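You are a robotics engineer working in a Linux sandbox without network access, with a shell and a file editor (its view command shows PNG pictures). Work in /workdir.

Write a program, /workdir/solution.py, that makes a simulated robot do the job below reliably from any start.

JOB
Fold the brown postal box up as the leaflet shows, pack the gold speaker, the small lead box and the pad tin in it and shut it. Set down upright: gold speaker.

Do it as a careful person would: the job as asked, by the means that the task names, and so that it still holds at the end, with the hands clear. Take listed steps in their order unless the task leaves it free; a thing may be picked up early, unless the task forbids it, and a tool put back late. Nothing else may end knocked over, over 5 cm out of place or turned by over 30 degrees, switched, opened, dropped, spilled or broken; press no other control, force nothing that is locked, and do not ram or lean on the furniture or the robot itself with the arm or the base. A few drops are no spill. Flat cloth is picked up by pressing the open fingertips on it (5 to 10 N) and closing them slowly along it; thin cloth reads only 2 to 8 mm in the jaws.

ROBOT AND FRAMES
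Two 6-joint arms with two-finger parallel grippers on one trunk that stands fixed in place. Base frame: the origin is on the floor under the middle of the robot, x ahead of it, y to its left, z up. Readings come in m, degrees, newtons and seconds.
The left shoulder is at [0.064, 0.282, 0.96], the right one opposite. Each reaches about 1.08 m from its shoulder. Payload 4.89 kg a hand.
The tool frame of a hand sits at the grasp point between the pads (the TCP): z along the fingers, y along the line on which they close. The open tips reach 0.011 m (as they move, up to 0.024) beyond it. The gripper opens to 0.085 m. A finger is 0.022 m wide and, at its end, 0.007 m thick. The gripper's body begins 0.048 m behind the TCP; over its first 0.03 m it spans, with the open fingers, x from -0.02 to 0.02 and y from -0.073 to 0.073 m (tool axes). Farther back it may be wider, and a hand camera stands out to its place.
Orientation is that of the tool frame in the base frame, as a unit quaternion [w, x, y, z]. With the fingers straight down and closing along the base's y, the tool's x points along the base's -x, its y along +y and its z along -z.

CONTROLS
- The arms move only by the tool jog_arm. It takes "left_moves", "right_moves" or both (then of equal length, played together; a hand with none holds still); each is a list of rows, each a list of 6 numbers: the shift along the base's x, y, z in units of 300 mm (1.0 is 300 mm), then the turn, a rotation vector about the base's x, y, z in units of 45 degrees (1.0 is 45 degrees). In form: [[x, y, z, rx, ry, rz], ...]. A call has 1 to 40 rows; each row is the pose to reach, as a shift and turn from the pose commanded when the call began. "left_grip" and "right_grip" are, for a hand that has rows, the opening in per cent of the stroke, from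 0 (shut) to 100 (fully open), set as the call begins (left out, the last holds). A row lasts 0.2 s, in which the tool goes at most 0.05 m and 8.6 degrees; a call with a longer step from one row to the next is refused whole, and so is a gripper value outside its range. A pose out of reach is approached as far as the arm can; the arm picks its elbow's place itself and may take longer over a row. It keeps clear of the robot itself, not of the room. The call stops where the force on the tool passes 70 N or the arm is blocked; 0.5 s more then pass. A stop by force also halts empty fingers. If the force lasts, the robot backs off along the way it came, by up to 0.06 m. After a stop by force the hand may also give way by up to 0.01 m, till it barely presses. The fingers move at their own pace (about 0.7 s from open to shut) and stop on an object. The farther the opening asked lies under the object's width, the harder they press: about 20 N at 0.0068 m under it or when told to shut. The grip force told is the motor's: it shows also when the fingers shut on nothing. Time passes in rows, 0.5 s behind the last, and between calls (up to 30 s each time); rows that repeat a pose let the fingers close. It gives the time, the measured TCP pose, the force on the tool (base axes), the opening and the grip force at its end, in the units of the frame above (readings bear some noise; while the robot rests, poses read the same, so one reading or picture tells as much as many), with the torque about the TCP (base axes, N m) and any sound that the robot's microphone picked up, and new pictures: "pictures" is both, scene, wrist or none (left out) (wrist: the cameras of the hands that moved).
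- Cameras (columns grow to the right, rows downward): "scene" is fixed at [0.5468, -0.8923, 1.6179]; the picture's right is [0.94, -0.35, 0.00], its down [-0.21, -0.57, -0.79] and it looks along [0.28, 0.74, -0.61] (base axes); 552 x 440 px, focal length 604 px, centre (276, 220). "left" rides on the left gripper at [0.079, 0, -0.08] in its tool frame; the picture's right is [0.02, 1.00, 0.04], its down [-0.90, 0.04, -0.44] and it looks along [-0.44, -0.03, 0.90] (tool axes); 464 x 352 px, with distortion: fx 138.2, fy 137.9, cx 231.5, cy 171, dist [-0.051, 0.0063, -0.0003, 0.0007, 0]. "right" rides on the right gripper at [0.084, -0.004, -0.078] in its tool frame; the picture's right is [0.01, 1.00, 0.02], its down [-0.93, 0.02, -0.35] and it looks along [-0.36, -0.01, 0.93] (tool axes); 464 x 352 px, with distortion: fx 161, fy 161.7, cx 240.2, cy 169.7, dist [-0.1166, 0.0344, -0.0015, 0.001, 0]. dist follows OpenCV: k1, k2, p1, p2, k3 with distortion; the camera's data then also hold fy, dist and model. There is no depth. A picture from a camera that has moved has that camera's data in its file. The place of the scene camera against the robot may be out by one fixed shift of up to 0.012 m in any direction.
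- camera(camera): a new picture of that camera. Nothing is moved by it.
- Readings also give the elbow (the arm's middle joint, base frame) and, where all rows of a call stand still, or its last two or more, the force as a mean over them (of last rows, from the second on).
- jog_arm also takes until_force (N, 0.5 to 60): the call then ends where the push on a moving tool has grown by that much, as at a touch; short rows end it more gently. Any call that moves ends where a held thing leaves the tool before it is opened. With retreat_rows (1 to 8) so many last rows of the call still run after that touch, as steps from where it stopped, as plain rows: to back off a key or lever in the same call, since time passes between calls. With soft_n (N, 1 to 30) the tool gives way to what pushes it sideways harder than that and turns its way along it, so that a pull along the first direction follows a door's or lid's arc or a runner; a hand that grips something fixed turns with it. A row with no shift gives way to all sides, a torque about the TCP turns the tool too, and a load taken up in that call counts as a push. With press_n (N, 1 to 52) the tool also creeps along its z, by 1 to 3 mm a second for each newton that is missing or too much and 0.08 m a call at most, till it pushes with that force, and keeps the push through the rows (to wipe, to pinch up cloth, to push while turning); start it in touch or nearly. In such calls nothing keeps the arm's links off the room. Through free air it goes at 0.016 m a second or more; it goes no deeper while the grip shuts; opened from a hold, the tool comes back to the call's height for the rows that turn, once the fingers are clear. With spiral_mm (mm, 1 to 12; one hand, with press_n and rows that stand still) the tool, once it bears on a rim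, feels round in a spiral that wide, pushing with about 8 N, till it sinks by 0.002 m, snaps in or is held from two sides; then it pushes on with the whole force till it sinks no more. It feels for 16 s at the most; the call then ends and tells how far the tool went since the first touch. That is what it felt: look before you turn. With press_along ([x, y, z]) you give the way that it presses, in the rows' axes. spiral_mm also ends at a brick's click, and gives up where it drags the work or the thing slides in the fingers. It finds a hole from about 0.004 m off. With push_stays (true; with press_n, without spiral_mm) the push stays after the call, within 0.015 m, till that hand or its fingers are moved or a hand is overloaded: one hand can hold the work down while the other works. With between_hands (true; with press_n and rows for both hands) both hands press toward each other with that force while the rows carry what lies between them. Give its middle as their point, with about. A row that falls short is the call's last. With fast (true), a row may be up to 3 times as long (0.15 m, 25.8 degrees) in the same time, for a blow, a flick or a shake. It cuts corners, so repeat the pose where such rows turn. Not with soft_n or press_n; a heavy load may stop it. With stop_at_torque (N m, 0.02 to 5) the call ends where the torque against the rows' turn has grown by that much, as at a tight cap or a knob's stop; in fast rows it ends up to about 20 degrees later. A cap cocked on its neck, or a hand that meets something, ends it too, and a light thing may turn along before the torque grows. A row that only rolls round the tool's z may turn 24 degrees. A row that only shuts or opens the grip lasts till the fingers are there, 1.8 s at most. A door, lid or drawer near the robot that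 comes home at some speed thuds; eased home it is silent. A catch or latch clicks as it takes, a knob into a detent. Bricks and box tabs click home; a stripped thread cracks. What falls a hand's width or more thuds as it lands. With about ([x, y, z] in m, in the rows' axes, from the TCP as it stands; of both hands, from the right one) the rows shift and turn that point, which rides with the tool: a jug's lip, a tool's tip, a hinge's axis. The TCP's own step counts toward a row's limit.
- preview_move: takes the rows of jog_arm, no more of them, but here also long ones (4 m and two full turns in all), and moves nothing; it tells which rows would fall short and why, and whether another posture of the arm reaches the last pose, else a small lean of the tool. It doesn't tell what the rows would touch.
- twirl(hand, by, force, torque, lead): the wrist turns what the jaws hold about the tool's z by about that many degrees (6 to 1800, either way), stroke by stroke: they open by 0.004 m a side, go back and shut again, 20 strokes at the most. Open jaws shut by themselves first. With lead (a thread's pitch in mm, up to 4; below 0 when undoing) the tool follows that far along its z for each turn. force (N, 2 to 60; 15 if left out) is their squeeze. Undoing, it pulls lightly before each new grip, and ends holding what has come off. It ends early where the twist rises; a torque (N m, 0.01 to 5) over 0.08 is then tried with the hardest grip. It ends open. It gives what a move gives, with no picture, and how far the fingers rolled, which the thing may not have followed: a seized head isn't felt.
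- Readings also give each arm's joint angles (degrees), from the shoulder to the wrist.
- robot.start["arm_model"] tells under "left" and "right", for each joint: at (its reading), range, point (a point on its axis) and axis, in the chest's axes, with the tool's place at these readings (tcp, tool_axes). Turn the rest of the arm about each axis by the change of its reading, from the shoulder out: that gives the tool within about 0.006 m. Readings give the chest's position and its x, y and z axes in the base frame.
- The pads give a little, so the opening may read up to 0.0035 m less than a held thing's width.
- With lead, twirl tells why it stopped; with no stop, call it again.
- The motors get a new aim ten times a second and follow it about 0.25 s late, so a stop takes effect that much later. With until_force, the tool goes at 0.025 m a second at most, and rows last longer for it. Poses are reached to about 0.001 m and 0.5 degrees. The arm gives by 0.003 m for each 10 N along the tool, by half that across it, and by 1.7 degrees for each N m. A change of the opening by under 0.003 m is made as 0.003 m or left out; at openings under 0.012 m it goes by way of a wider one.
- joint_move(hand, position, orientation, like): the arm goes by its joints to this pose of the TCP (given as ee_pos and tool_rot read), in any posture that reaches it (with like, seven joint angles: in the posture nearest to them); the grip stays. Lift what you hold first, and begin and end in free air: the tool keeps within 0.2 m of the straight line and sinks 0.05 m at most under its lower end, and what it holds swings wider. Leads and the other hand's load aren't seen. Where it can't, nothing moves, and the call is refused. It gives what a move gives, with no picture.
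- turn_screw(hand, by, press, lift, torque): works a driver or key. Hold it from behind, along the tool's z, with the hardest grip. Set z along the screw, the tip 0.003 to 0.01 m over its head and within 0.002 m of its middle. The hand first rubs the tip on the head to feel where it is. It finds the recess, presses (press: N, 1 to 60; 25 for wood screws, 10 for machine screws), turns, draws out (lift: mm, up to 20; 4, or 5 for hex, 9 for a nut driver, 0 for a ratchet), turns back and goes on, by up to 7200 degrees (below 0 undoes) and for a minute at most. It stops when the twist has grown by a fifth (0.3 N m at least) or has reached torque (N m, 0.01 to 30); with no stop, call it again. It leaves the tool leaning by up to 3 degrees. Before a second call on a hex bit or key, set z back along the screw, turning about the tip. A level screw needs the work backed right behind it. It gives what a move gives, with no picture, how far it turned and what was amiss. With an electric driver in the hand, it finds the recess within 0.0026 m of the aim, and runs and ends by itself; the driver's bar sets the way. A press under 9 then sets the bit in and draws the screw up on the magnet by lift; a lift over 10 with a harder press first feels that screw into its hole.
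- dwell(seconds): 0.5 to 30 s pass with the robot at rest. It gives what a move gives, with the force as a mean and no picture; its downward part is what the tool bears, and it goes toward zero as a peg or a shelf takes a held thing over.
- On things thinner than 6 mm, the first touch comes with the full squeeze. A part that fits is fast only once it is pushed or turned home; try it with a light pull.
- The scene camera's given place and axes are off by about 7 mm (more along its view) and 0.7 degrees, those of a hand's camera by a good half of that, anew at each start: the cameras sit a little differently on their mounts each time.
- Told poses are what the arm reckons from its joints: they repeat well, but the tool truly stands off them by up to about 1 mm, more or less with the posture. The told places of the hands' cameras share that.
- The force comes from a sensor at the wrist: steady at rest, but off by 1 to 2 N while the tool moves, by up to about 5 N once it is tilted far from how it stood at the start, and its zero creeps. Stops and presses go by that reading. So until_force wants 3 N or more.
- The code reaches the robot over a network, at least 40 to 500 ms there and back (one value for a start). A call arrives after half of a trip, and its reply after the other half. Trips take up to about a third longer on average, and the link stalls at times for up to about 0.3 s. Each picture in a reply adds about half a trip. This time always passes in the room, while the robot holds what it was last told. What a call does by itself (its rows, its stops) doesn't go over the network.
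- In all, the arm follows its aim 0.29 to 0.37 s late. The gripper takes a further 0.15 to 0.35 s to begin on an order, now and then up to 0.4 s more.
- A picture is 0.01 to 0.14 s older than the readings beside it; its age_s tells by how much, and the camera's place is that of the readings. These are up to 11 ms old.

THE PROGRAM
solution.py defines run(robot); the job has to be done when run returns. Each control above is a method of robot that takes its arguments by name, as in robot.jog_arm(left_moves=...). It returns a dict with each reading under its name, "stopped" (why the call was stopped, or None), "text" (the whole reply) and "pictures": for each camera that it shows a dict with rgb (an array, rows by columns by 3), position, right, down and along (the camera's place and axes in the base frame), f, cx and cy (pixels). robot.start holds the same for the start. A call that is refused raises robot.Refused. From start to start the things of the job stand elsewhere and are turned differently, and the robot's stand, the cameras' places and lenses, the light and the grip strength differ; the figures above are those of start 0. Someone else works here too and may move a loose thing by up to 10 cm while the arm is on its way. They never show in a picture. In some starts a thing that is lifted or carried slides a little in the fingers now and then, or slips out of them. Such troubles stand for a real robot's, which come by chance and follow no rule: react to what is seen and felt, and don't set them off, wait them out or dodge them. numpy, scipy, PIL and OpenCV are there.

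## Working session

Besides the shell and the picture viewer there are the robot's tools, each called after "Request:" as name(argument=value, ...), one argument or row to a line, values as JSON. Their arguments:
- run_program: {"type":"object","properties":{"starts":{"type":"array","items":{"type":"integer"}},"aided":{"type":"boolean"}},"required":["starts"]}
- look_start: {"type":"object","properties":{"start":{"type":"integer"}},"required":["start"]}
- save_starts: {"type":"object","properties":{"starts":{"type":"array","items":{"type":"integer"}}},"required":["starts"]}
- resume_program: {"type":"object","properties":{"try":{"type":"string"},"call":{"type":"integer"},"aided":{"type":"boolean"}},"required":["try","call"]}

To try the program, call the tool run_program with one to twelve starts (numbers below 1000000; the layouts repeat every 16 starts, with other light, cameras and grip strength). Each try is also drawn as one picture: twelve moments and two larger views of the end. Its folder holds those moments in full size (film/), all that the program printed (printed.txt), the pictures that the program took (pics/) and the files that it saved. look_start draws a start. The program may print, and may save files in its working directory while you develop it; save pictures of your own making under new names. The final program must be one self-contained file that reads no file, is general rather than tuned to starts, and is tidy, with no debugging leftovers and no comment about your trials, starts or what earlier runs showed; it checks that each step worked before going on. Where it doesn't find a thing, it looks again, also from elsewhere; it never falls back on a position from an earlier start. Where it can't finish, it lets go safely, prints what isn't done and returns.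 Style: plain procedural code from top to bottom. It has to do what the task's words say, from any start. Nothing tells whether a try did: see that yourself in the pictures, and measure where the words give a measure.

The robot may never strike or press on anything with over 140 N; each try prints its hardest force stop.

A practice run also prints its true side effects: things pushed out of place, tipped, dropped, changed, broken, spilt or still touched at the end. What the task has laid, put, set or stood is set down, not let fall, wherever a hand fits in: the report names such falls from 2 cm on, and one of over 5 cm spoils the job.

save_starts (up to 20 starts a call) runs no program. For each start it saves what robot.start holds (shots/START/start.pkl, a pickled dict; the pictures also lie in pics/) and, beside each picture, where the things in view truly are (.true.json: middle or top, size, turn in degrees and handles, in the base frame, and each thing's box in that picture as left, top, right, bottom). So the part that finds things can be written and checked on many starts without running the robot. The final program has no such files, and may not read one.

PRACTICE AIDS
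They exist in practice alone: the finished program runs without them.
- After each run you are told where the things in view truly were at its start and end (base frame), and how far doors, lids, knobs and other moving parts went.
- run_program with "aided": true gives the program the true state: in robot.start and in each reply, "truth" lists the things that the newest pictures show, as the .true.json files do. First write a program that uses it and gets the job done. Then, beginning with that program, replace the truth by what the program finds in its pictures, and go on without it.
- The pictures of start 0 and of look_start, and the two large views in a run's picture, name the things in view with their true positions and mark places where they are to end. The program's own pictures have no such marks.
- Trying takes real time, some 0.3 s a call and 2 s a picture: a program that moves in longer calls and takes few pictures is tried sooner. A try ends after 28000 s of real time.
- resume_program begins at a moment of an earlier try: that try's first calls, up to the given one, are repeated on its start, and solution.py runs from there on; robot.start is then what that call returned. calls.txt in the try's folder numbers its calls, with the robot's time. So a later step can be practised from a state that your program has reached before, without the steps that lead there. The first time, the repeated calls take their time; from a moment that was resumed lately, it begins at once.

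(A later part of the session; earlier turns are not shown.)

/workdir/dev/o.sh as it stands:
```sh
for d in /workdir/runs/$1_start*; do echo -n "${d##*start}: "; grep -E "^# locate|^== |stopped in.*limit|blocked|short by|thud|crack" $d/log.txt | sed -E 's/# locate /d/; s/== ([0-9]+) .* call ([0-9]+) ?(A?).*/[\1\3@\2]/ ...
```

Request:
run_program(
  starts=[81,82,84,86,87,88,90,91,93,94,95],
)

```text
start 81: the program ran to its end; ended at 761 s after 320 calls; force stops 0; side effects: none; picture: runs/051_start81/film.png
truly, at the start (base frame, m): brown postal box middle [0.489, 0.056, 0.744], turned -64.0 degrees; gold speaker middle [0.48, -0.19, 0.772], turned 146.0 degrees; brown postal box inside top [0.49, 0.057, 0.745], turned -64.0 degrees; small lead box middle [0.564, -0.212, 0.761], turned -76.0 degrees; pad tin middle [0.642, -0.177, 0.759], turned -130.0 degrees; brown postal box back wall middle [0.576, 0.098, 0.744], turned to -0.0 degrees (shut 90.0, open 0.0); brown postal box left back ear middle [0.511, 0.219, 0.744], turned to 0.0 degrees (shut 90.0, open 0.0); brown postal box lid middle [0.659, 0.138, 0.744], turned to -0.0 degrees (shut 90.0, open 0.0); brown postal box left side middle [0.429, 0.179, 0.744], turned to -0.0 degrees (shut 90.0, open 0.0); spray bottle middle [0.522, -0.475, 0.877], turned -133.0 degrees; brown postal box left lid wing middle [0.608, 0.251, 0.744], turned to 0.0 degrees (shut 90.0, open 0.0); brown postal box right back ear middle [0.63, -0.027, 0.744], turned to 0.0 degrees (shut 90.0, open 0.0); brown postal box front wall middle [0.401, 0.014, 0.744], turned to -0.0 degrees (shut 90.0, open 0.0); brown postal box right side middle [0.548, -0.067, 0.744], turned to -0.0 degrees (shut 90.0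, open 0.0); brown postal box right lid wing middle [0.715, 0.028, 0.744], turned to 0.0 degrees (shut 90.0, open 0.0); brown postal box lid flap middle [0.737, 0.176, 0.744], turned to -0.0 degrees (shut 90.0, open 0.0)
truly, at the end (base frame, m): brown postal box wall top middle [0.55, 0.097, 0.807], turned to 90.3 degrees (shut 90.0, open 0.0); brown postal box front wall middle [0.55, 0.094, 0.776], turned to 89.6 degrees (shut 90.0, open 0.0); brown postal box inner wall middle [0.55, 0.101, 0.776], turned to 89.0 degrees (shut 90.0, open 0.0); brown postal box lid flap middle [0.55, 0.105, 0.773], turned to 84.9 degrees (shut 90.0, open 0.0); brown postal box lid middle [0.554, 0.166, 0.804], turned to 95.0 degrees (shut 90.0, open 0.0); brown postal box back wall middle [0.557, 0.225, 0.776], turned to 88.2 degrees (shut 90.0, open 0.0); brown postal box right side middle [0.658, 0.153, 0.776], turned to 89.8 degrees (shut 90.0, open 0.0); brown postal box left lid wing middle [0.456, 0.17, 0.78], turned to 96.1 degrees (shut 90.0, open 0.0); brown postal box left side middle [0.449, 0.165, 0.776], turned to 89.8 degrees (shut 90.0, open 0.0); order tray middle [0.569, -0.187, 0.748], turned 107.0 degrees; postal box leaflet middle [0.906, 0.081, 0.875], turned -96.0 degrees
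truly, parts that move: brown postal box back wall turns from 90 (shut) to 0 (open) degrees: -0 at the start, -1.9 to 90.4 on the way, 88.2 at the end; brown postal box left back ear turns from 90 (shut) to 0 (open) degrees: 0 at the start, -70.6 to 155 on the way, 89.5 at the end; brown postal box lid turns from 90 (shut) to 0 (open) degrees: -0 at the start, -0.6 to 95 on the way, 95 at the end; brown postal box left side turns from 90 (shut) to 0 (open) degrees: -0 at the start, -0 to 158.9 on the way, 89.8 at the end; brown postal box left lid wing turns from 90 (shut) to 0 (open) degrees: 0 at the start, 0 to 172 on the way, 96.1 at the end; brown postal box right back ear turns from 90 (shut) to 0 (open) degrees: 0 at the start, -70.7 to 157 on the way, 89.5 at the end; brown postal box front wall turns from 90 (shut) to 0 (open) degrees: -0 at the start, -0.7 to 90.4 on the way, 89.6 at the end; brown postal box right side turns from 90 (shut) to 0 (open) degrees: -0 at the start, -0 to 159 on the way, 89.8 at the end

start 82: the program ran to its end; ended at 775 s after 329 calls; force stops 0; side effects: none; picture: runs/051_start82/film.png
truly, at the start (base frame, m): brown postal box middle [0.532, 0.164, 0.743], turned -98.0 degrees; gold speaker middle [0.593, -0.158, 0.771], turned 11.0 degrees; brown postal box inside top [0.534, 0.164, 0.744], turned -98.0 degrees; small lead box middle [0.516, -0.132, 0.76], turned -90.0 degrees; pad tin middle [0.421, -0.122, 0.756], turned 178.0 degrees; spray bottle middle [0.591, -0.387, 0.876], turned 109.0 degrees; brown postal box left side middle [0.552, 0.298, 0.743], turned to -0.0 degrees (shut 90.0, open 0.0); brown postal box left front ear middle [0.465, 0.311, 0.743], turned to -0.0 degrees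 (shut 90.0, open 0.0); brown postal box left back ear middle [0.637, 0.285, 0.743], turned to 0.0 degrees (shut 90.0, open 0.0); brown postal box front wall middle [0.443, 0.177, 0.743], turned to -0.0 degrees (shut 90.0, open 0.0); brown postal box back wall middle [0.621, 0.151, 0.743], turned to -0.0 degrees (shut 90.0, open 0.0); brown postal box wall top middle [0.411, 0.182, 0.743], turned to -0.0 degrees (shut 90.0, open 0.0); order tray middle [0.502, -0.145, 0.747], turned -91.0 degrees; brown postal box inner wall middle [0.378, 0.187, 0.743], turned to -0.0 degrees (shut 90.0, open 0.0); brown postal box left lid wing middle [0.725, 0.26, 0.743], turned to 0.0 degrees (shut 90.0, open 0.0); brown postal box lid middle [0.705, 0.139, 0.743], turned to -0.0 degrees (shut 90.0, open 0.0)
truly, at the end (base frame, m): brown postal box wall top middle [0.567, 0.135, 0.802], turned to 89.8 degrees (shut 90.0, open 0.0); brown postal box front wall middle [0.566, 0.132, 0.773], turned to 89.5 degrees (shut 90.0, open 0.0); brown postal box inner wall middle [0.567, 0.139, 0.773], turned to 89.5 degrees (shut 90.0, open 0.0); brown postal box lid flap middle [0.567, 0.143, 0.772], turned to 85.2 degrees (shut 90.0, open 0.0); brown postal box lid middle [0.572, 0.199, 0.799], turned to 94.6 degrees (shut 90.0, open 0.0); brown postal box right lid wing middle [0.67, 0.189, 0.778], turned to 96.3 degrees (shut 90.0, open 0.0); brown postal box right side middle [0.677, 0.183, 0.772], turned to 89.7 degrees (shut 90.0, open 0.0); brown postal box back wall middle [0.576, 0.252, 0.772], turned to 88.0 degrees (shut 90.0, open 0.0); brown postal box left lid wing middle [0.473, 0.205, 0.778], turned to 96.0 degrees (shut 90.0, open 0.0); brown postal box left side middle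 [0.466, 0.2, 0.772], turned to 89.7 degrees (shut 90.0, open 0.0); order tray middle [0.502, -0.145, 0.747], turned -91.0 degrees; postal box leaflet middle [0.94, 0.191, 0.874], turned -88.0 degrees
truly, parts that move: brown postal box left side turns from 90 (shut) to 0 (open) degrees: -0 at the start, -0 to 159 on the way, 89.7 at the end; brown postal box left front ear turns from 90 (shut) to 0 (open) degrees: -0 at the start, -70.9 to 153.3 on the way, 89.6 at the end; brown postal box left back ear turns from 90 (shut) to 0 (open) degrees: 0 at the start, -70.9 to 153.2 on the way, 89.5 at the end; brown postal box front wall turns from 90 (shut) to 0 (open) degrees: -0 at the start, -0.6 to 90.5 on the way, 89.5 at the end; brown postal box back wall turns from 90 (shut) to 0 (open) degrees: -0 at the start, -0.6 to 90.5 on the way, 88 at the end; brown postal box wall top turns from 90 (shut) to 0 (open) degrees: -0 at the start, -0.1 to 96.8 on the way, 89.8 at the end; brown postal box inner wall turns from 90 (shut) to 0 (open) degrees: -0 at the start, -0 to 109.3 on the way, 89.5 at the end; brown postal box left lid wing turns from 90 (shut) to 0 (open) degrees: 0 at the start, 0 to 172 on the way, 96 at the end

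start 84: the program ran to its end; ended at 730 s after 331 calls; force stops 0; side effects: none; picture: runs/051_start84/film.png
truly, at the start (base frame, m): brown postal box middle [0.503, 0.137, 0.748], turned -81.0 degrees; gold speaker middle [0.526, -0.134, 0.777], turned -94.0 degrees; brown postal box inside top [0.505, 0.137, 0.75], turned -81.0 degrees; small lead box middle [0.477, -0.213, 0.766], turned -127.0 degrees; pad tin middle [0.455, -0.267, 0.762], turned -150.0 degrees; spray bottle middle [0.687, -0.329, 0.881], turned -142.0 degrees; order tray middle [0.492, -0.196, 0.753], turned -20.0 degrees; brown postal box back wall middle [0.603, 0.153, 0.748], turned to -0.0 degrees (shut 90.0, open 0.0); brown postal box right side middle [0.524, 0.008, 0.748], turned to -0.0 degrees (shut 90.0, open 0.0); brown postal box right back ear middle [0.618, 0.024, 0.748], turned to 0.0 degrees (shut 90.0, open 0.0); brown postal box left side middle [0.483, 0.265, 0.748], turned to -0.0 degrees (shut 90.0, open 0.0); brown postal box front wall middle [0.404, 0.121, 0.748], turned to -0.0 degrees (shut 90.0, open 0.0); brown postal box left back ear middle [0.576, 0.28, 0.748], turned to 0.0 degrees (shut 90.0, open 0.0); brown postal box lid middle [0.697, 0.168, 0.748], turned to -0.0 degrees (shut 90.0, open 0.0); brown postal box wall top middle [0.369, 0.115, 0.748], turned to -0.0 degrees (shut 90.0, open 0.0); brown postal box right front ear middle [0.43, -0.007, 0.748], turned to -0.0 degrees (shut 90.0, open 0.0)
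truly, at the end (base frame, m): brown postal box wall top middle [0.582, 0.149, 0.812], turned to 90.6 degrees (shut 90.0, open 0.0); brown postal box front wall middle [0.582, 0.146, 0.78], turned to 89.6 degrees (shut 90.0, open 0.0); brown postal box inner wall middle [0.582, 0.153, 0.78], turned to 88.8 degrees (shut 90.0, open 0.0); brown postal box lid flap middle [0.583, 0.157, 0.779], turned to 85.5 degrees (shut 90.0, open 0.0); brown postal box lid middle [0.587, 0.222, 0.809], turned to 94.3 degrees (shut 90.0, open 0.0); brown postal box left front ear middle [0.514, 0.154, 0.78], turned to 89.6 degrees (shut 90.0, open 0.0); brown postal box right side middle [0.685, 0.207, 0.78], turned to 89.7 degrees (shut 90.0, open 0.0); brown postal box back wall middle [0.592, 0.284, 0.78], turned to 88.2 degrees (shut 90.0, open 0.0); brown postal box left lid wing middle [0.496, 0.226, 0.785], turned to 95.9 degrees (shut 90.0, open 0.0); brown postal box left side middle [0.489, 0.222, 0.78], turned to 89.7 degrees (shut 90.0, open 0.0); postal box leaflet middle [0.936, 0.12, 0.879], turned -82.0 degrees; order tray middle [0.492, -0.197, 0.753], turned -20.0 degrees
truly, parts that move: brown postal box back wall turns from 90 (shut) to 0 (open) degrees: -0 at the start, -0.8 to 90.4 on the way, 88.2 at the end; brown postal box right side turns from 90 (shut) to 0 (open) degrees: -0 at the start, -0 to 158.6 on the way, 89.7 at the end; brown postal box right back ear turns from 90 (shut) to 0 (open) degrees: 0 at the start, -69.3 to 155.2 on the way, 89.5 at the end; brown postal box left side turns from 90 (shut) to 0 (open) degrees: -0 at the start, -0 to 158.6 on the way, 89.7 at the end; brown postal box front wall turns from 90 (shut) to 0 (open) degrees: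 -0 at the start, -0.9 to 90.4 on the way, 89.6 at the end; brown postal box left back ear turns from 90 (shut) to 0 (open) degrees: 0 at the start, -69.5 to 154.5 on the way, 89.5 at the end; brown postal box lid turns from 90 (shut) to 0 (open) degrees: -0 at the start, -0.7 to 94.3 on the way, 94.3 at the end; brown postal box wall top turns from 90 (shut) to 0 (open) degrees: -0 at the start, -0.5 to 95.8 on the way, 90.6 at the end

start 86: the program ran to its end; ended at 738 s after 357 calls; force stops 0; side effects: none; picture: runs/051_start86/film.png
truly, at the start (base frame, m): brown postal box middle [0.479, 0.227, 0.742], turned -106.0 degrees; gold speaker middle [0.584, -0.137, 0.768], turned 31.0 degrees; brown postal box inside top [0.481, 0.227, 0.743], turned -106.0 degrees; small lead box middle [0.534, -0.093, 0.759], turned 112.0 degrees; pad tin middle [0.448, -0.07, 0.756], turned -2.0 degrees; spray bottle middle [0.801, -0.327, 0.875], turned -148.0 degrees; order tray middle [0.524, -0.11, 0.746], turned -128.0 degrees; brown postal box back wall middle [0.574, 0.199, 0.742], turned to -0.0 degrees (shut 90.0, open 0.0); brown postal box left side middle [0.517, 0.356, 0.742], turned to 0.0 degrees (shut 90.0, open 0.0); brown postal box left back ear middle [0.608, 0.329, 0.742], turned to 0.0 degrees (shut 90.0, open 0.0); brown postal box right lid wing middle [0.631, 0.056, 0.742], turned to 0.0 degrees (shut 90.0, open 0.0); brown postal box front wall middle [0.385, 0.255, 0.742], turned to -0.0 degrees (shut 90.0, open 0.0); brown postal box lid middle [0.663, 0.173, 0.742], turned to -0.0 degrees (shut 90.0, open 0.0); brown postal box left front ear middle [0.425, 0.383, 0.742], turned to -0.0 degrees (shut 90.0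, open 0.0); brown postal box left lid wing middle [0.7, 0.288, 0.742], turned to 0.0 degrees (shut 90.0, open 0.0); brown postal box wall top middle [0.353, 0.265, 0.742], turned to -0.0 degrees (shut 90.0, open 0.0)
truly, at the end (base frame, m): brown postal box wall top middle [0.556, 0.197, 0.802], turned to 79.7 degrees (shut 90.0, open 0.0); brown postal box front wall middle [0.556, 0.193, 0.772], turned to 89.6 degrees (shut 90.0, open 0.0); brown postal box inner wall middle [0.556, 0.2, 0.773], turned to 99.5 degrees (shut 90.0, open 0.0); brown postal box lid flap middle [0.556, 0.205, 0.773], turned to 86.6 degrees (shut 90.0, open 0.0); brown postal box lid middle [0.557, 0.269, 0.8], turned to 93.3 degrees (shut 90.0, open 0.0); brown postal box left front ear middle [0.483, 0.198, 0.772], turned to 89.6 degrees (shut 90.0, open 0.0); brown postal box back wall middle [0.558, 0.331, 0.772], turned to 88.0 degrees (shut 90.0, open 0.0); brown postal box right side middle [0.661, 0.26, 0.772], turned to 89.5 degrees (shut 90.0, open 0.0); brown postal box left lid wing middle [0.459, 0.268, 0.778], turned to 94.5 degrees (shut 90.0, open 0.0); brown postal box left side middle [0.453, 0.264, 0.772], turned to 89.5 degrees (shut 90.0, open 0.0); order tray middle [0.524, -0.11, 0.746], turned -128.0 degrees; postal box leaflet middle [0.903, 0.305, 0.873], turned -82.0 degrees
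truly, parts that move: brown postal box back wall turns from 90 (shut) to 0 (open) degrees: -0 at the start, -0.4 to 90.4 on the way, 88 at the end; brown postal box left side turns from 90 (shut) to 0 (open) degrees: 0 at the start, 0 to 159.4 on the way, 89.5 at the end; brown postal box left back ear turns from 90 (shut) to 0 (open) degrees: 0 at the start, -72.4 to 153.6 on the way, 89.7 at the end; brown postal box right lid wing turns from 90 (shut) to 0 (open) degrees: 0 at the start, 0 to 172 on the way, 94.7 at the end; brown postal box front wall turns from 90 (shut) to 0 (open) degrees: -0 at the start, -0.8 to 90.6 on the way, 89.6 at the end; brown postal box lid turns from 90 (shut) to 0 (open) degrees: -0 at the start, -0.1 to 93.3 on the way, 93.3 at the end; brown postal box left front ear turns from 90 (shut) to 0 (open) degrees: -0 at the start, -72.6 to 153.8 on the way, 89.6 at the end; brown postal box left lid wing turns from 90 (shut) to 0 (open) degrees: 0 at the start, 0 to 172 on the way, 94.5 at the end
A move was cut short: stopped in row 4 (right hand): the held thing left the tool; the commanded pose is now the measured one

start 87: the program ran to its end; ended at 784 s after 339 calls; force stops 0; side effects: none; picture: runs/051_start87/film.png
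truly, at the start (base frame, m): brown postal box middle [0.567, 0.203, 0.734], turned -160.0 degrees; gold speaker middle [0.42, -0.053, 0.762], turned 83.0 degrees; brown postal box inside top [0.568, 0.202, 0.736], turned -160.0 degrees; small lead box middle [0.419, -0.131, 0.752], turned -157.0 degrees; pad tin middle [0.476, -0.195, 0.75], turned -88.0 degrees; brown postal box left front ear middle [0.651, 0.336, 0.734], turned to -0.0 degrees (shut 90.0, open 0.0); brown postal box lid flap middle [0.667, -0.07, 0.734], turned to -0.0 degrees (shut 90.0, open 0.0); spray bottle middle [0.944, -0.308, 0.868], turned 75.0 degrees; brown postal box left side middle [0.684, 0.246, 0.734], turned to -0.0 degrees (shut 90.0, open 0.0); brown postal box wall top middle [0.521, 0.332, 0.734], turned to 0.0 degrees (shut 90.0, open 0.0); brown postal box front wall middle [0.532, 0.299, 0.734], turned to -0.0 degrees (shut 90.0, open 0.0); brown postal box inner wall middle [0.509, 0.364, 0.734], turned to 0.0 degrees (shut 90.0, open 0.0); order tray middle [0.442, -0.134, 0.739], turned 24.0 degrees; brown postal box right lid wing middle [0.532, -0.025, 0.734], turned to 0.0 degrees (shut 90.0, open 0.0); brown postal box lid middle [0.636, 0.017, 0.734], turned to -0.0 degrees (shut 90.0, open 0.0); brown postal box left back ear middle [0.717, 0.155, 0.734], turned to 0.0 degrees (shut 90.0, open 0.0)
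truly, at the end (base frame, m): brown postal box wall top middle [0.616, 0.113, 0.798], turned to 82.7 degrees (shut 90.0, open 0.0); brown postal box front wall middle [0.616, 0.11, 0.766], turned to 89.6 degrees (shut 90.0, open 0.0); brown postal box inner wall middle [0.616, 0.117, 0.767], turned to 96.6 degrees (shut 90.0, open 0.0); brown postal box lid flap middle [0.616, 0.121, 0.768], turned to 86.7 degrees (shut 90.0, open 0.0); brown postal box lid middle [0.616, 0.187, 0.796], turned to 93.2 degrees (shut 90.0, open 0.0); brown postal box right side middle [0.709, 0.18, 0.766], turned to 89.4 degrees (shut 90.0, open 0.0); brown postal box back wall middle [0.617, 0.252, 0.766], turned to 88.1 degrees (shut 90.0, open 0.0); brown postal box left lid wing middle [0.53, 0.185, 0.773], turned to 95.3 degrees (shut 90.0, open 0.0); brown postal box left side middle [0.523, 0.181, 0.766], turned to 89.4 degrees (shut 90.0, open 0.0); postal box leaflet middle [0.951, 0.065, 0.866], turned -106.0 degrees; order tray middle [0.442, -0.134, 0.739], turned 24.0 degrees
truly, parts that move: brown postal box left front ear turns from 90 (shut) to 0 (open) degrees: -0 at the start, -73.1 to 154.7 on the way, 89.6 at the end; brown postal box lid flap turns from 90 (shut) to 0 (open) degrees: -0 at the start, -19.2 to 116.7 on the way, 86.7 at the end; brown postal box left side turns from 90 (shut) to 0 (open) degrees: -0 at the start, -0 to 159.6 on the way, 89.4 at the end; brown postal box wall top turns from 90 (shut) to 0 (open) degrees: 0 at the start, -0.2 to 92 on the way, 82.7 at the end; brown postal box front wall turns from 90 (shut) to 0 (open) degrees: -0 at the start, -0.3 to 90.4 on the way, 89.6 at the end; brown postal box inner wall turns from 90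 (shut) to 0 (open) degrees: 0 at the start, 0 to 121.5 on the way, 96.6 at the end; brown postal box right lid wing turns from 90 (shut) to 0 (open) degrees: 0 at the start, 0 to 172 on the way, 95.3 at the end; brown postal box lid turns from 90 (shut) to 0 (open) degrees: -0 at the start, -0.5 to 93.2 on the way, 93.2 at the end

start 88: the program ran to its end; ended at 751 s after 318 calls; force stops 0; side effects: none; picture: runs/051_start88/film.png
truly, at the start (base frame, m): brown postal box middle [0.692, 0.125, 0.75], turned -83.0 degrees; gold speaker middle [0.824, -0.156, 0.778], turned -170.0 degrees; brown postal box inside top [0.694, 0.126, 0.752], turned -83.0 degrees; small lead box middle [0.974, -0.097, 0.768], turned 101.0 degrees; pad tin middle [0.876, -0.126, 0.765], turned 27.0 degrees; brown postal box right front ear middle [0.613, -0.017, 0.75], turned to -0.0 degrees (shut 90.0, open 0.0); brown postal box inner wall middle [0.53, 0.106, 0.75], turned to -0.0 degrees (shut 90.0, open 0.0); brown postal box wall top middle [0.562, 0.11, 0.75], turned to -0.0 degrees (shut 90.0, open 0.0); brown postal box front wall middle [0.595, 0.114, 0.75], turned to -0.0 degrees (shut 90.0, open 0.0); brown postal box left front ear middle [0.582, 0.245, 0.75], turned to -0.0 degrees (shut 90.0, open 0.0); brown postal box right side middle [0.708, -0.006, 0.75], turned to -0.0 degrees (shut 90.0, open 0.0); brown postal box left side middle [0.676, 0.257, 0.75], turned to -0.0 degrees (shut 90.0, open 0.0); brown postal box right back ear middle [0.8, 0.005, 0.75], turned to 0.0 degrees (shut 90.0, open 0.0); brown postal box left back ear middle [0.769, 0.268, 0.75], turned to 0.0 degrees (shut 90.0, open 0.0); brown postal box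 back wall middle [0.789, 0.137, 0.75], turned to -0.0 degrees (shut 90.0, open 0.0); order tray middle [0.902, -0.13, 0.754], turned 100.0 degrees
truly, at the end (base frame, m): brown postal box wall top middle [0.637, 0.099, 0.81], turned to 86.1 degrees (shut 90.0, open 0.0); brown postal box front wall middle [0.637, 0.096, 0.78], turned to 89.5 degrees (shut 90.0, open 0.0); brown postal box inner wall middle [0.637, 0.103, 0.781], turned to 93.2 degrees (shut 90.0, open 0.0); brown postal box lid flap middle [0.638, 0.107, 0.778], turned to 84.9 degrees (shut 90.0, open 0.0); brown postal box lid middle [0.642, 0.17, 0.807], turned to 94.9 degrees (shut 90.0, open 0.0); brown postal box right side middle [0.744, 0.156, 0.78], turned to 89.8 degrees (shut 90.0, open 0.0); brown postal box back wall middle [0.646, 0.231, 0.78], turned to 88.1 degrees (shut 90.0, open 0.0); brown postal box left lid wing middle [0.547, 0.175, 0.785], turned to 95.8 degrees (shut 90.0, open 0.0); brown postal box left side middle [0.54, 0.17, 0.78], turned to 89.8 degrees (shut 90.0, open 0.0); order tray middle [0.902, -0.13, 0.754], turned 100.0 degrees
truly, parts that move: brown postal box right front ear turns from 90 (shut) to 0 (open) degrees: -0 at the start, -68.5 to 153.2 on the way, 89.6 at the end; brown postal box inner wall turns from 90 (shut) to 0 (open) degrees: -0 at the start, -0 to 117.1 on the way, 93.2 at the end; brown postal box wall top turns from 90 (shut) to 0 (open) degrees: -0 at the start, -0.1 to 93.2 on the way, 86.1 at the end; brown postal box front wall turns from 90 (shut) to 0 (open) degrees: -0 at the start, -0.4 to 90.6 on the way, 89.5 at the end; brown postal box left front ear turns from 90 (shut) to 0 (open) degrees: -0 at the start, -71.2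 to 153 on the way, 89.6 at the end; brown postal box right side turns from 90 (shut) to 0 (open) degrees: -0 at the start, -0 to 158.1 on the way, 89.8 at the end; brown postal box left side turns from 90 (shut) to 0 (open) degrees: -0 at the start, -0.5 to 159 on the way, 89.8 at the end; brown postal box right back ear turns from 90 (shut) to 0 (open) degrees: 0 at the start, -68.2 to 152.7 on the way, 89.7 at the end

start 90: the program ran to its end; ended at 759 s after 325 calls; force stops 0; side effects: none; picture: runs/051_start90/film.png
truly, at the start (base frame, m): brown postal box middle [0.64, 0.178, 0.743], turned -110.0 degrees; gold speaker middle [0.588, -0.179, 0.77], turned 41.0 degrees; brown postal box inside top [0.642, 0.177, 0.745], turned -110.0 degrees; small lead box middle [0.59, -0.11, 0.761], turned 18.0 degrees; pad tin middle [0.623, -0.049, 0.757], turned -42.0 degrees; brown postal box left front ear middle [0.594, 0.33, 0.743], turned to -0.0 degrees (shut 90.0, open 0.0); brown postal box wall top middle [0.516, 0.223, 0.743], turned to -0.0 degrees (shut 90.0, open 0.0); brown postal box front wall middle [0.547, 0.212, 0.743], turned to -0.0 degrees (shut 90.0, open 0.0); brown postal box inner wall middle [0.486, 0.234, 0.743], turned to 0.0 degrees (shut 90.0, open 0.0); brown postal box left side middle [0.684, 0.297, 0.743], turned to -0.0 degrees (shut 90.0, open 0.0); order tray middle [0.608, -0.12, 0.748], turned 152.0 degrees; brown postal box left back ear middle [0.774, 0.264, 0.743], turned to 0.0 degrees (shut 90.0, open 0.0); brown postal box right front ear middle [0.506, 0.091, 0.743], turned to -0.0 degrees (shut 90.0, open 0.0); brown postal box back wall middle [0.733, 0.143, 0.743], turned to -0.0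 degrees (shut 90.0, open 0.0); brown postal box right side middle [0.596, 0.058, 0.743], turned to -0.0 degrees (shut 90.0, open 0.0); brown postal box right back ear middle [0.686, 0.025, 0.743], turned to 0.0 degrees (shut 90.0, open 0.0)
truly, at the end (base frame, m): brown postal box wall top middle [0.538, 0.193, 0.803], turned to 86.6 degrees (shut 90.0, open 0.0); brown postal box front wall middle [0.538, 0.19, 0.773], turned to 89.5 degrees (shut 90.0, open 0.0); brown postal box inner wall middle [0.538, 0.197, 0.774], turned to 92.7 degrees (shut 90.0, open 0.0); brown postal box lid flap middle [0.538, 0.201, 0.771], turned to 84.9 degrees (shut 90.0, open 0.0); brown postal box lid middle [0.54, 0.266, 0.799], turned to 94.9 degrees (shut 90.0, open 0.0); brown postal box back wall middle [0.541, 0.329, 0.773], turned to 88.0 degrees (shut 90.0, open 0.0); brown postal box right side middle [0.638, 0.256, 0.773], turned to 89.8 degrees (shut 90.0, open 0.0); brown postal box left lid wing middle [0.448, 0.267, 0.778], turned to 95.9 degrees (shut 90.0, open 0.0); brown postal box left side middle [0.442, 0.262, 0.773], turned to 89.8 degrees (shut 90.0, open 0.0); order tray middle [0.603, -0.126, 0.748], turned 153.0 degrees
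truly, parts that move: brown postal box left front ear turns from 90 (shut) to 0 (open) degrees: -0 at the start, -72 to 152.2 on the way, 89.6 at the end; brown postal box wall top turns from 90 (shut) to 0 (open) degrees: -0 at the start, -0.2 to 94.7 on the way, 86.6 at the end; brown postal box front wall turns from 90 (shut) to 0 (open) degrees: -0 at the start, -0.5 to 90.4 on the way, 89.5 at the end; brown postal box inner wall turns from 90 (shut) to 0 (open) degrees: 0 at the start, 0 to 120.8 on the way, 92.7 at the end; brown postal box left side turns from 90 (shut) to 0 (open) degrees: -0 at the start, -0 to 159.1 on the way, 89.8 at the end; brown postal box left back ear turns from 90 (shut) to 0 (open) degrees: 0 at the start, -71.6 to 151.8 on the way, 89.6 at the end; brown postal box right front ear turns from 90 (shut) to 0 (open) degrees: -0 at the start, -69.5 to 151.9 on the way, 89.6 at the end; brown postal box back wall turns from 90 (shut) to 0 (open) degrees: -0 at the start, -1 to 90.4 on the way, 88 at the end

start 91: the program ran to its end; ended at 741 s after 356 calls; force stops 4, the hardest at 90 N; side effects: post box flap is still touched; picture: runs/051_start91/film.png
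truly, at the start (base frame, m): brown postal box middle [0.488, 0.158, 0.738], turned -129.0 degrees; gold speaker middle [0.538, -0.166, 0.764], turned -14.0 degrees; brown postal box inside top [0.489, 0.157, 0.739], turned -129.0 degrees; small lead box middle [0.479, -0.152, 0.755], turned 77.0 degrees; pad tin middle [0.415, -0.103, 0.752], turned 130.0 degrees; spray bottle middle [0.61, -0.425, 0.871], turned -81.0 degrees; brown postal box left side middle [0.571, 0.262, 0.738], turned to 0.0 degrees (shut 90.0, open 0.0); brown postal box left front ear middle [0.496, 0.322, 0.738], turned to -0.0 degrees (shut 90.0, open 0.0); brown postal box left back ear middle [0.644, 0.204, 0.738], turned to 0.0 degrees (shut 90.0, open 0.0); brown postal box front wall middle [0.412, 0.218, 0.738], turned to -0.0 degrees (shut 90.0, open 0.0); brown postal box back wall middle [0.563, 0.098, 0.738], turned to -0.0 degrees (shut 90.0, open 0.0); brown postal box wall top middle [0.387, 0.239, 0.738], turned to 0.0 degrees (shut 90.0, open 0.0); brown postal box left lid wing middle [0.712, 0.134, 0.738], turned to 0.0 degrees (shut 90.0, open 0.0); brown postal box inner wall middle [0.362, 0.259, 0.738], turned to 0.0 degrees (shut 90.0, open 0.0); order tray middle [0.476, -0.136, 0.742], turned -123.0 degrees; brown postal box lid middle [0.635, 0.041, 0.738], turned to -0.0 degrees (shut 90.0, open 0.0)
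truly, at the end (base frame, m): brown postal box middle [0.57, 0.107, 0.738], turned -11.0 degrees; gold speaker middle [0.632, 0.094, 0.763], turned -26.0 degrees; brown postal box inside top [0.57, 0.108, 0.739], turned -11.0 degrees; small lead box middle [0.511, 0.121, 0.754], turned 80.0 degrees; pad tin middle [0.574, 0.133, 0.751], turned 89.0 degrees; brown postal box lid flap middle [0.597, 0.241, 0.924], turned to 50.8 degrees (shut 90.0, open 0.0); brown postal box lid middle [0.594, 0.226, 0.845], turned to 4.4 degrees (shut 90.0, open 0.0); brown postal box wall top middle [0.557, 0.044, 0.796], turned to 89.6 degrees (shut 90.0, open 0.0); brown postal box left lid wing middle [0.494, 0.228, 0.857], turned to 95.8 degrees (shut 90.0, open 0.0); brown postal box right lid wing middle [0.686, 0.19, 0.857], turned to 96.0 degrees (shut 90.0, open 0.0); brown postal box front wall middle [0.556, 0.04, 0.767], turned to 89.5 degrees (shut 90.0, open 0.0); brown postal box inner wall middle [0.558, 0.047, 0.767], turned to 89.7 degrees (shut 90.0, open 0.0); brown postal box right side middle [0.672, 0.086, 0.767], turned to 89.4 degrees (shut 90.0, open 0.0); brown postal box back wall middle [0.586, 0.187, 0.763], turned to 60.7 degrees (shut 90.0, open 0.0); brown postal box left front ear middle [0.485, 0.058, 0.767], turned to 89.6 degrees (shut 90.0, open 0.0); brown postal box right back ear middle [0.656, 0.156, 0.767], turned to 87.6 degrees (shut 90.0, open 0.0)
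truly, parts that move: brown postal box left side turns from 90 (shut) to 0 (open) degrees: 0 at the start, 0 to 158.5 on the way, 89.4 at the end; brown postal box left front ear turns from 90 (shut) to 0 (open) degrees: -0 at the start, -69.7 to 152.5 on the way, 89.6 at the end; brown postal box left back ear turns from 90 (shut) to 0 (open) degrees: 0 at the start, -69.7 to 151.9 on the way, 85.1 at the end; brown postal box front wall turns from 90 (shut) to 0 (open) degrees: -0 at the start, -0.7 to 90.4 on the way, 89.5 at the end; brown postal box back wall turns from 90 (shut) to 0 (open) degrees: -0 at the start, -0.9 to 90.2 on the way, 60.7 at the end; brown postal box wall top turns from 90 (shut) to 0 (open) degrees: 0 at the start, -0.6 to 94.5 on the way, 89.6 at the end; brown postal box left lid wing turns from 90 (shut) to 0 (open) degrees: 0 at the start, 0 to 172 on the way, 95.8 at the end; brown postal box inner wall turns from 90 (shut) to 0 (open) degrees: 0 at the start, 0 to 109.8 on the way, 89.7 at the end
A move was cut short: stopped in row 16 (left hand): the force on the tool passed its limit at 90 N (the readings are from after the stop); the commanded pose is now the measured one
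A move was cut short: stopped in row 16 (left hand): the force on the tool passed its limit at 84 N (the readings are from after the stop); the commanded pose is now the measured one
A move was cut short: stopped in row 16 (left hand): the force on the tool passed its limit at 90 N (the readings are from after the stop); the commanded pose is now the measured one
A move was cut short: stopped in row 16 (left hand): the force on the tool passed its limit at 81 N (the readings are from after the stop); the commanded pose is now the measured one
Not done: shut the lid

start 93: the program ran to its end; ended at 748 s after 348 calls; force stops 0; side effects: none; picture: runs/051_start93/film.png
truly, at the start (base frame, m): brown postal box middle [0.471, 0.124, 0.735], turned 1.0 degrees; gold speaker middle [0.519, -0.324, 0.762], turned 175.0 degrees; brown postal box inside top [0.471, 0.126, 0.737], turned 1.0 degrees; small lead box middle [0.567, -0.264, 0.752], turned 167.0 degrees; pad tin middle [0.578, -0.16, 0.749], turned 141.0 degrees; spray bottle middle [0.705, -0.524, 0.869], turned -171.0 degrees; brown postal box right side middle [0.607, 0.126, 0.735], turned to -0.0 degrees (shut 90.0, open 0.0); brown postal box right back ear middle [0.605, 0.222, 0.735], turned to 0.0 degrees (shut 90.0, open 0.0); brown postal box back wall middle [0.47, 0.225, 0.735], turned to -0.0 degrees (shut 90.0, open 0.0); brown postal box right front ear middle [0.608, 0.028, 0.735], turned to -0.0 degrees (shut 90.0, open 0.0); brown postal box right lid wing middle [0.591, 0.325, 0.735], turned to 0.0 degrees (shut 90.0, open 0.0); brown postal box front wall middle [0.473, 0.024, 0.735], turned to -0.0 degrees (shut 90.0, open 0.0); brown postal box lid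 middle [0.468, 0.32, 0.735], turned to -0.0 degrees (shut 90.0, open 0.0); order tray middle [0.559, -0.258, 0.739], turned 168.0 degrees; brown postal box wall top middle [0.473, -0.01, 0.735], turned to 0.0 degrees (shut 90.0, open 0.0); brown postal box inner wall middle [0.474, -0.043, 0.735], turned to 0.0 degrees (shut 90.0, open 0.0)
truly, at the end (base frame, m): brown postal box wall top middle [0.558, 0.183, 0.796], turned to 89.5 degrees (shut 90.0, open 0.0); brown postal box front wall middle [0.558, 0.18, 0.766], turned to 89.5 degrees (shut 90.0, open 0.0); brown postal box inner wall middle [0.558, 0.187, 0.766], turned to 89.8 degrees (shut 90.0, open 0.0); brown postal box lid flap middle [0.557, 0.192, 0.764], turned to 85.0 degrees (shut 90.0, open 0.0); brown postal box lid middle [0.554, 0.257, 0.793], turned to 94.8 degrees (shut 90.0, open 0.0); brown postal box back wall middle [0.55, 0.321, 0.766], turned to 88.1 degrees (shut 90.0, open 0.0); brown postal box right side middle [0.659, 0.256, 0.766], turned to 89.7 degrees (shut 90.0, open 0.0); brown postal box left lid wing middle [0.456, 0.25, 0.77], turned to 95.9 degrees (shut 90.0, open 0.0); brown postal box left side middle [0.45, 0.244, 0.766], turned to 89.7 degrees (shut 90.0, open 0.0); postal box leaflet middle [0.903, 0.044, 0.866], turned -82.0 degrees; order tray middle [0.559, -0.258, 0.739], turned 168.0 degrees
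truly, parts that move: brown postal box right side turns from 90 (shut) to 0 (open) degrees: -0 at the start, -0 to 158.8 on the way, 89.7 at the end; brown postal box right back ear turns from 90 (shut) to 0 (open) degrees: 0 at the start, -70.3 to 153.8 on the way, 89.5 at the end; brown postal box back wall turns from 90 (shut) to 0 (open) degrees: -0 at the start, -0.7 to 90.4 on the way, 88.1 at the end; brown postal box right front ear turns from 90 (shut) to 0 (open) degrees: -0 at the start, -70.6 to 153.1 on the way, 89.6 at the end; brown postal box right lid wing turns from 90 (shut) to 0 (open) degrees: 0 at the start, 0 to 172 on the way, 95.9 at the end; brown postal box front wall turns from 90 (shut) to 0 (open) degrees: -0 at the start, -0.6 to 90.4 on the way, 89.5 at the end; brown postal box lid turns from 90 (shut) to 0 (open) degrees: -0 at the start, -0 to 94.8 on the way, 94.8 at the end; brown postal box wall top turns from 90 (shut) to 0 (open) degrees: 0 at the start, -0.1 to 97.2 on the way, 89.5 at the end
A move was cut short: stopped in row 13 (right hand): the held thing left the tool; the commanded pose is now the measured one

start 94: the program ran to its end; ended at 749 s after 320 calls; force stops 0; side effects: none; picture: runs/051_start94/film.png
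truly, at the start (base frame, m): brown postal box middle [0.379, 0.193, 0.743], turned -85.0 degrees; gold speaker middle [0.316, -0.17, 0.77], turned -6.0 degrees; brown postal box inside top [0.38, 0.193, 0.744], turned -85.0 degrees; small lead box middle [0.386, -0.154, 0.76], turned 2.0 degrees; pad tin middle [0.439, -0.115, 0.757], turned 21.0 degrees; postal box leaflet middle [0.865, 0.26, 0.874], turned -86.0 degrees; order tray middle [0.383, -0.135, 0.747], turned 114.0 degrees; brown postal box lid flap middle [0.634, 0.214, 0.743], turned to -0.0 degrees (shut 90.0, open 0.0); brown postal box left lid wing middle [0.547, 0.325, 0.743], turned to 0.0 degrees (shut 90.0, open 0.0); brown postal box lid middle [0.553, 0.207, 0.743], turned to -0.0 degrees (shut 90.0, open 0.0); brown postal box right back ear middle [0.476, 0.07, 0.743], turned to 0.0 degrees (shut 90.0, open 0.0); brown postal box right lid wing middle [0.566, 0.09, 0.743], turned to 0.0 degrees (shut 90.0, open 0.0); brown postal box right side middle [0.39, 0.063, 0.743], turned to -0.0 degrees (shut 90.0, open 0.0); brown postal box back wall middle [0.469, 0.2, 0.743], turned to -0.0 degrees (shut 90.0, open 0.0); brown postal box left back ear middle [0.454, 0.33, 0.743], turned to 0.0 degrees (shut 90.0, open 0.0); spray bottle middle [0.877, -0.131, 0.876], turned -55.0 degrees
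truly, at the end (base frame, m): brown postal box wall top middle [0.538, 0.161, 0.803], turned to 83.6 degrees (shut 90.0, open 0.0); brown postal box front wall middle [0.537, 0.157, 0.773], turned to 89.6 degrees (shut 90.0, open 0.0); brown postal box inner wall middle [0.538, 0.164, 0.774], turned to 95.7 degrees (shut 90.0, open 0.0); brown postal box lid flap middle [0.538, 0.169, 0.773], turned to 85.7 degrees (shut 90.0, open 0.0); brown postal box lid middle [0.543, 0.225, 0.8], turned to 94.1 degrees (shut 90.0, open 0.0); brown postal box right side middle [0.643, 0.208, 0.773], turned to 89.6 degrees (shut 90.0, open 0.0); brown postal box back wall middle [0.548, 0.279, 0.773], turned to 88.0 degrees (shut 90.0, open 0.0); brown postal box left lid wing middle [0.449, 0.231, 0.778], turned to 95.3 degrees (shut 90.0, open 0.0); brown postal box left side middle [0.442, 0.227, 0.773], turned to 89.6 degrees (shut 90.0, open 0.0); postal box leaflet middle [0.865, 0.26, 0.874], turned -86.0 degrees; order tray middle [0.383, -0.135, 0.747], turned 114.0 degrees; spray bottle middle [0.877, -0.131, 0.876], turned -55.0 degrees
truly, parts that move: brown postal box lid flap turns from 90 (shut) to 0 (open) degrees: -0 at the start, -21.5 to 116.1 on the way, 85.7 at the end; brown postal box left lid wing turns from 90 (shut) to 0 (open) degrees: 0 at the start, 0 to 172 on the way, 95.3 at the end; brown postal box lid turns from 90 (shut) to 0 (open) degrees: -0 at the start, -0 to 94.1 on the way, 94.1 at the end; brown postal box right back ear turns from 90 (shut) to 0 (open) degrees: 0 at the start, -69.3 to 152.8 on the way, 89.7 at the end; brown postal box right lid wing turns from 90 (shut) to 0 (open) degrees: 0 at the start, 0 to 172 on the way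, 95.5 at the end; brown postal box right side turns from 90 (shut) to 0 (open) degrees: -0 at the start, -0 to 158.5 on the way, 89.6 at the end; brown postal box back wall turns from 90 (shut) to 0 (open) degrees: -0 at the start, -0.6 to 90.4 on the way, 88 at the end; brown postal box left back ear turns from 90 (shut) to 0 (open) degrees: 0 at the start, -73 to 153.3 on the way, 89.7 at the end

start 95: the program ran to its end; ended at 764 s after 327 calls; force stops 1, the hardest at 86 N; side effects: none; picture: runs/051_start95/film.png
truly, at the start (base frame, m): brown postal box middle [0.505, 0.265, 0.734], turned -64.0 degrees; gold speaker middle [0.596, -0.143, 0.76], turned -105.0 degrees; brown postal box inside top [0.507, 0.266, 0.735], turned -64.0 degrees; small lead box middle [0.566, -0.072, 0.751], turned 71.0 degrees; pad tin middle [0.562, 0.006, 0.749], turned -163.0 degrees; brown postal box left lid wing middle [0.632, 0.455, 0.734], turned to 0.0 degrees (shut 90.0, open 0.0); brown postal box left back ear middle [0.533, 0.421, 0.734], turned to 0.0 degrees (shut 90.0, open 0.0); brown postal box lid middle [0.68, 0.35, 0.734], turned to -0.0 degrees (shut 90.0, open 0.0); brown postal box back wall middle [0.595, 0.309, 0.734], turned to -0.0 degrees (shut 90.0, open 0.0); spray bottle middle [0.832, -0.267, 0.867], turned -165.0 degrees; brown postal box lid flap middle [0.76, 0.39, 0.734], turned to -0.0 degrees (shut 90.0, open 0.0); order tray middle [0.581, -0.087, 0.738], turned -170.0 degrees; brown postal box left side middle [0.449, 0.38, 0.734], turned to -0.0 degrees (shut 90.0, open 0.0); brown postal box right lid wing middle [0.733, 0.249, 0.734], turned to 0.0 degrees (shut 90.0, open 0.0); brown postal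 box right back ear middle [0.646, 0.191, 0.734], turned to 0.0 degrees (shut 90.0, open 0.0); brown postal box left front ear middle [0.365, 0.339, 0.734], turned to -0.0 degrees (shut 90.0, open 0.0)
truly, at the end (base frame, m): brown postal box middle [0.552, 0.27, 0.734], turned -7.0 degrees; gold speaker middle [0.604, 0.26, 0.76], turned -81.0 degrees; brown postal box inside top [0.552, 0.272, 0.735], turned -7.0 degrees; small lead box middle [0.499, 0.276, 0.75], turned -5.0 degrees; pad tin middle [0.553, 0.296, 0.748], turned 161.0 degrees; brown postal box right lid wing middle [0.66, 0.427, 0.819], turned to 96.5 degrees (shut 90.0, open 0.0); brown postal box right back ear middle [0.626, 0.329, 0.766], turned to 83.6 degrees (shut 90.0, open 0.0); brown postal box right side middle [0.648, 0.259, 0.766], turned to 89.1 degrees (shut 90.0, open 0.0); brown postal box lid middle [0.572, 0.446, 0.797], turned to -0.6 degrees (shut 90.0, open 0.0); brown postal box lid flap middle [0.579, 0.504, 0.855], turned to 51.3 degrees (shut 90.0, open 0.0); brown postal box back wall middle [0.563, 0.365, 0.75], turned to 30.2 degrees (shut 90.0, open 0.0); brown postal box right front ear middle [0.611, 0.198, 0.766], turned to 89.6 degrees (shut 90.0, open 0.0); brown postal box wall top middle [0.544, 0.206, 0.798], turned to 87.7 degrees (shut 90.0, open 0.0); brown postal box front wall middle [0.544, 0.202, 0.766], turned to 89.6 degrees (shut 90.0, open 0.0); brown postal box left back ear middle [0.492, 0.344, 0.766], turned to 84.7 degrees (shut 90.0, open 0.0); brown postal box inner wall middle [0.545, 0.21, 0.766], turned to 91.7 degrees (shut 90.0, open 0.0)
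truly, parts that move: brown postal box left lid wing turns from 90 (shut) to 0 (open) degrees: 0 at the start, 0 to 172 on the way, 96.5 at the end; brown postal box left back ear turns from 90 (shut) to 0 (open) degrees: 0 at the start, -74.4 to 157.1 on the way, 84.7 at the end; brown postal box lid turns from 90 (shut) to 0 (open) degrees: -0 at the start, -0.9 to 6.3 on the way, -0.6 at the end; brown postal box back wall turns from 90 (shut) to 0 (open) degrees: -0 at the start, -1 to 90.4 on the way, 30.2 at the end; brown postal box lid flap turns from 90 (shut) to 0 (open) degrees: -0 at the start, -18.6 to 100.3 on the way, 51.3 at the end; brown postal box left side turns from 90 (shut) to 0 (open) degrees: -0 at the start, -0 to 160.2 on the way, 89.1 at the end; brown postal box right lid wing turns from 90 (shut) to 0 (open) degrees: 0 at the start, 0 to 172 on the way, 96.5 at the end; brown postal box right back ear turns from 90 (shut) to 0 (open) degrees: 0 at the start, -71.4 to 155.1 on the way, 83.6 at the end
A move was cut short: stopped in row 16 (left hand): the force on the tool passed its limit at 86 N (the readings are from after the stop); the commanded pose is now the measured one
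Not done: shut the lid
```

```bash
cd /workdir; bash dev/o.sh 051 | sed -E 's/ d[0-9] / /g; s/ d[0-9] / /g; s/\[[0-7]@[0-9]+\] //g'; python3 dev/l.py 051_start91 11 11 | cut -c1-330 | head -9;  python3 dev/l.py 051_start95 11 11 | cut -c1-330
```

```text
81: [8@241] [9@260] [10@281] [11@301] 
82: d12 [8@249] [9@269] [10@290] [11@310] 
84: [8@239] [9@259] [10@280] [10A@292] [11@312] 
86: d5 [8@246] [9@266] [9A@283] [9A@298] [10@318] [11@338] 
87: d151 d7 [8@259] [9@278] [10@300] [11@320] 
88: d11 [8@236] [9@256] [10@278] [11@299] 
90: d12 [8@246] [9@266] [10@286] [11@306] 
91: d10 [8@248] [9@268] [10@289] [11@308] STOP90(shut_lid@315) d24 [11A@320] STOP84(shut_lid@327) d22 [11A@332] STOP90(shut_lid@339) d21 [11A@344] STOP81(shut_lid@351) d21 
93: d89 [7A@241] [8@255] thud(travel@265) [8A@270] [9@288] [10@309] [11@329] 
94: [8@240] [9@260] [10@281] [11@301] 
95: [8@231] [9@250] [10@271] [11@290] STOP86(shut_lid@298) d205 [11A@303] d97 [11A@311] dinf [11A@319] SHORT0.011(stand_back@324) dinf 

##### 051_start91
== 11 shut the lid call 308
310 press 649.2 R [-3,-3,14] e[1,0,5] #F 243 [] 83,82,91,85,83,90,89,94,90,49,31,1,92,98 #S 0.81 #d2
315 shut_lid 659.7 L [4,1,1] e[13,120,-9] stopped in row 16 (left hand): the force on the tool passed its limit at 90 N (the readings are from after the stop); 
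316 let_go 661.4 L [4,1,2] R [-1,-2,8]
317 stand_back 662.7 L [5,1,0] R e[0,0,-4]; L o85.1 R e[0,1,-4] o85.1 #F 66 [] 83,82,95,92,84,85,90,95,90,49,40,7,93,98 #S 0.36 #F 26 [] 83,84,102,85,83,90,89,94,90,49,34,-0,103,99 #d24
== 11 shut the lid call 320 AGAIN
322 press 673.4 R [-4,-2,17] e[0,0,4] #F 228 [] 83,81,90,88,82,91,89,97,89,50,35,0,91,99 #S 0.72 #d7

##### 051_start95
== 11 shut the lid call 290
292 press 687.9 R [0,2,13] e[0,0,5]; R [-1,2,19] e[0,0,9] #F 229 [] 82,85,90,87,84,90,88,84,90,48,31,-2,96,99 #S 0.81 #d1
298 shut_lid 701.0 L [2,2,3] e[9,126,-10] stopped in row 16 (left hand): the force on the tool passed its limit at 86 N (the readings are from after the stop); 
299 let_go 702.9 L [2,1,2] e[0,2,1] R [1,0,9]
300 stand_back 704.2 L [2,1,2] e[-1,2,1] R [2,3,2] e[0,2,-3]; L e[0,2,1] o85.3 R e[0,2,-3] o84.8 #F 59 [] 82,85,91,92,86,88,90,84,90,48,49,-1,89,99 #S 0.30 #F 61 [] 82,85,90,87,84,90,88,84,90,48,37,17,95,80 #d205
== 11 shut the lid call 303 AGAIN
305 press 716.5 R [1,5,2] e[0,1,-3]; R [1,5,2] e[0,2,-3]
307 let_go 720.1 L e[0,2,1] o85.3 R [0,5,2] e[0,1,-3]
308 stand_back 721.6 L e[0,2,1] R [1,4,1] e[-1,2,-3]; L e[0,2,1] o85.3 R e[0,2,-3] o84.8 #F 25 [] 82,85,90,87,79,85,88,84,90,48,21,30,96,76 #S 0.33 #F 40 [] 82,85,90,87,84,90,88,84,90,48,28,11,96,81 #d97
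== 11 shut the lid call 311 AGAIN
313 press 734.8 R [0,5,1] e[0,1,-3]; R [0,5,1] e[0,1,-2]
315 let_go 738.4 L e[0,2,1] o85.3 R [0,5,1] e[0,2,-3]
316 stand_back 739.9 L e[0,2,1] R [0,5,1] e[-1,2,-3]; L e[0,2,1] o85.3 R e[-1,1,-3] o84.8 #F 13 [] 82,85,90,87,84,90,88,84,90,48,33,5,96,82 #S 0.20 #dinf
== 11 shut the lid call 319 AGAIN
321 press 753.1 R [0,5,1] e[0,2,-2]; R [0,5,1] e[0,2,-3]
323 let_go 756.8 L e[0,2,1] o85.3 R [0,5,1] e[0,2,-3]
324 stand_back 758.3 L e[0,2,1] R [0,5,0] e[-2,1,-14] right hand out of reach, approached as far as the arm can: row 3 (row 3: joint 3 at its end (1 is at the shoulder); short by 0.011 m and 0.0 degrees); L o85.3 R o85.3 #F 21 [] 82,85,90,87,84,90,88,84,90,48,32,-8,95,81 #S 0.20 #dinf
```

```bash
cd /workdir && ls runs/051_start95/film runs/051_start91/film | tr '\n' ' '; python3 dev/p.py 3 1 51_95:302 303 f10 51_91:319 320 f10
```

```text
runs/051_start91/film: 00_0s.png 01_28s.png 02_72s.png 03_96s.png 04_125s.png 05_160s.png 06_235s.png 07_296s.png 08_371s.png 09_461s.png 10_640s.png 11_741s.png  runs/051_start95/film: 00_0s.png 01_31s.png 02_62s.png 03_106s.png 04_140s.png 05_181s.png 06_232s.png 07_291s.png 08_368s.png 09_518s.png 10_640s.png 11_764s.png 
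```

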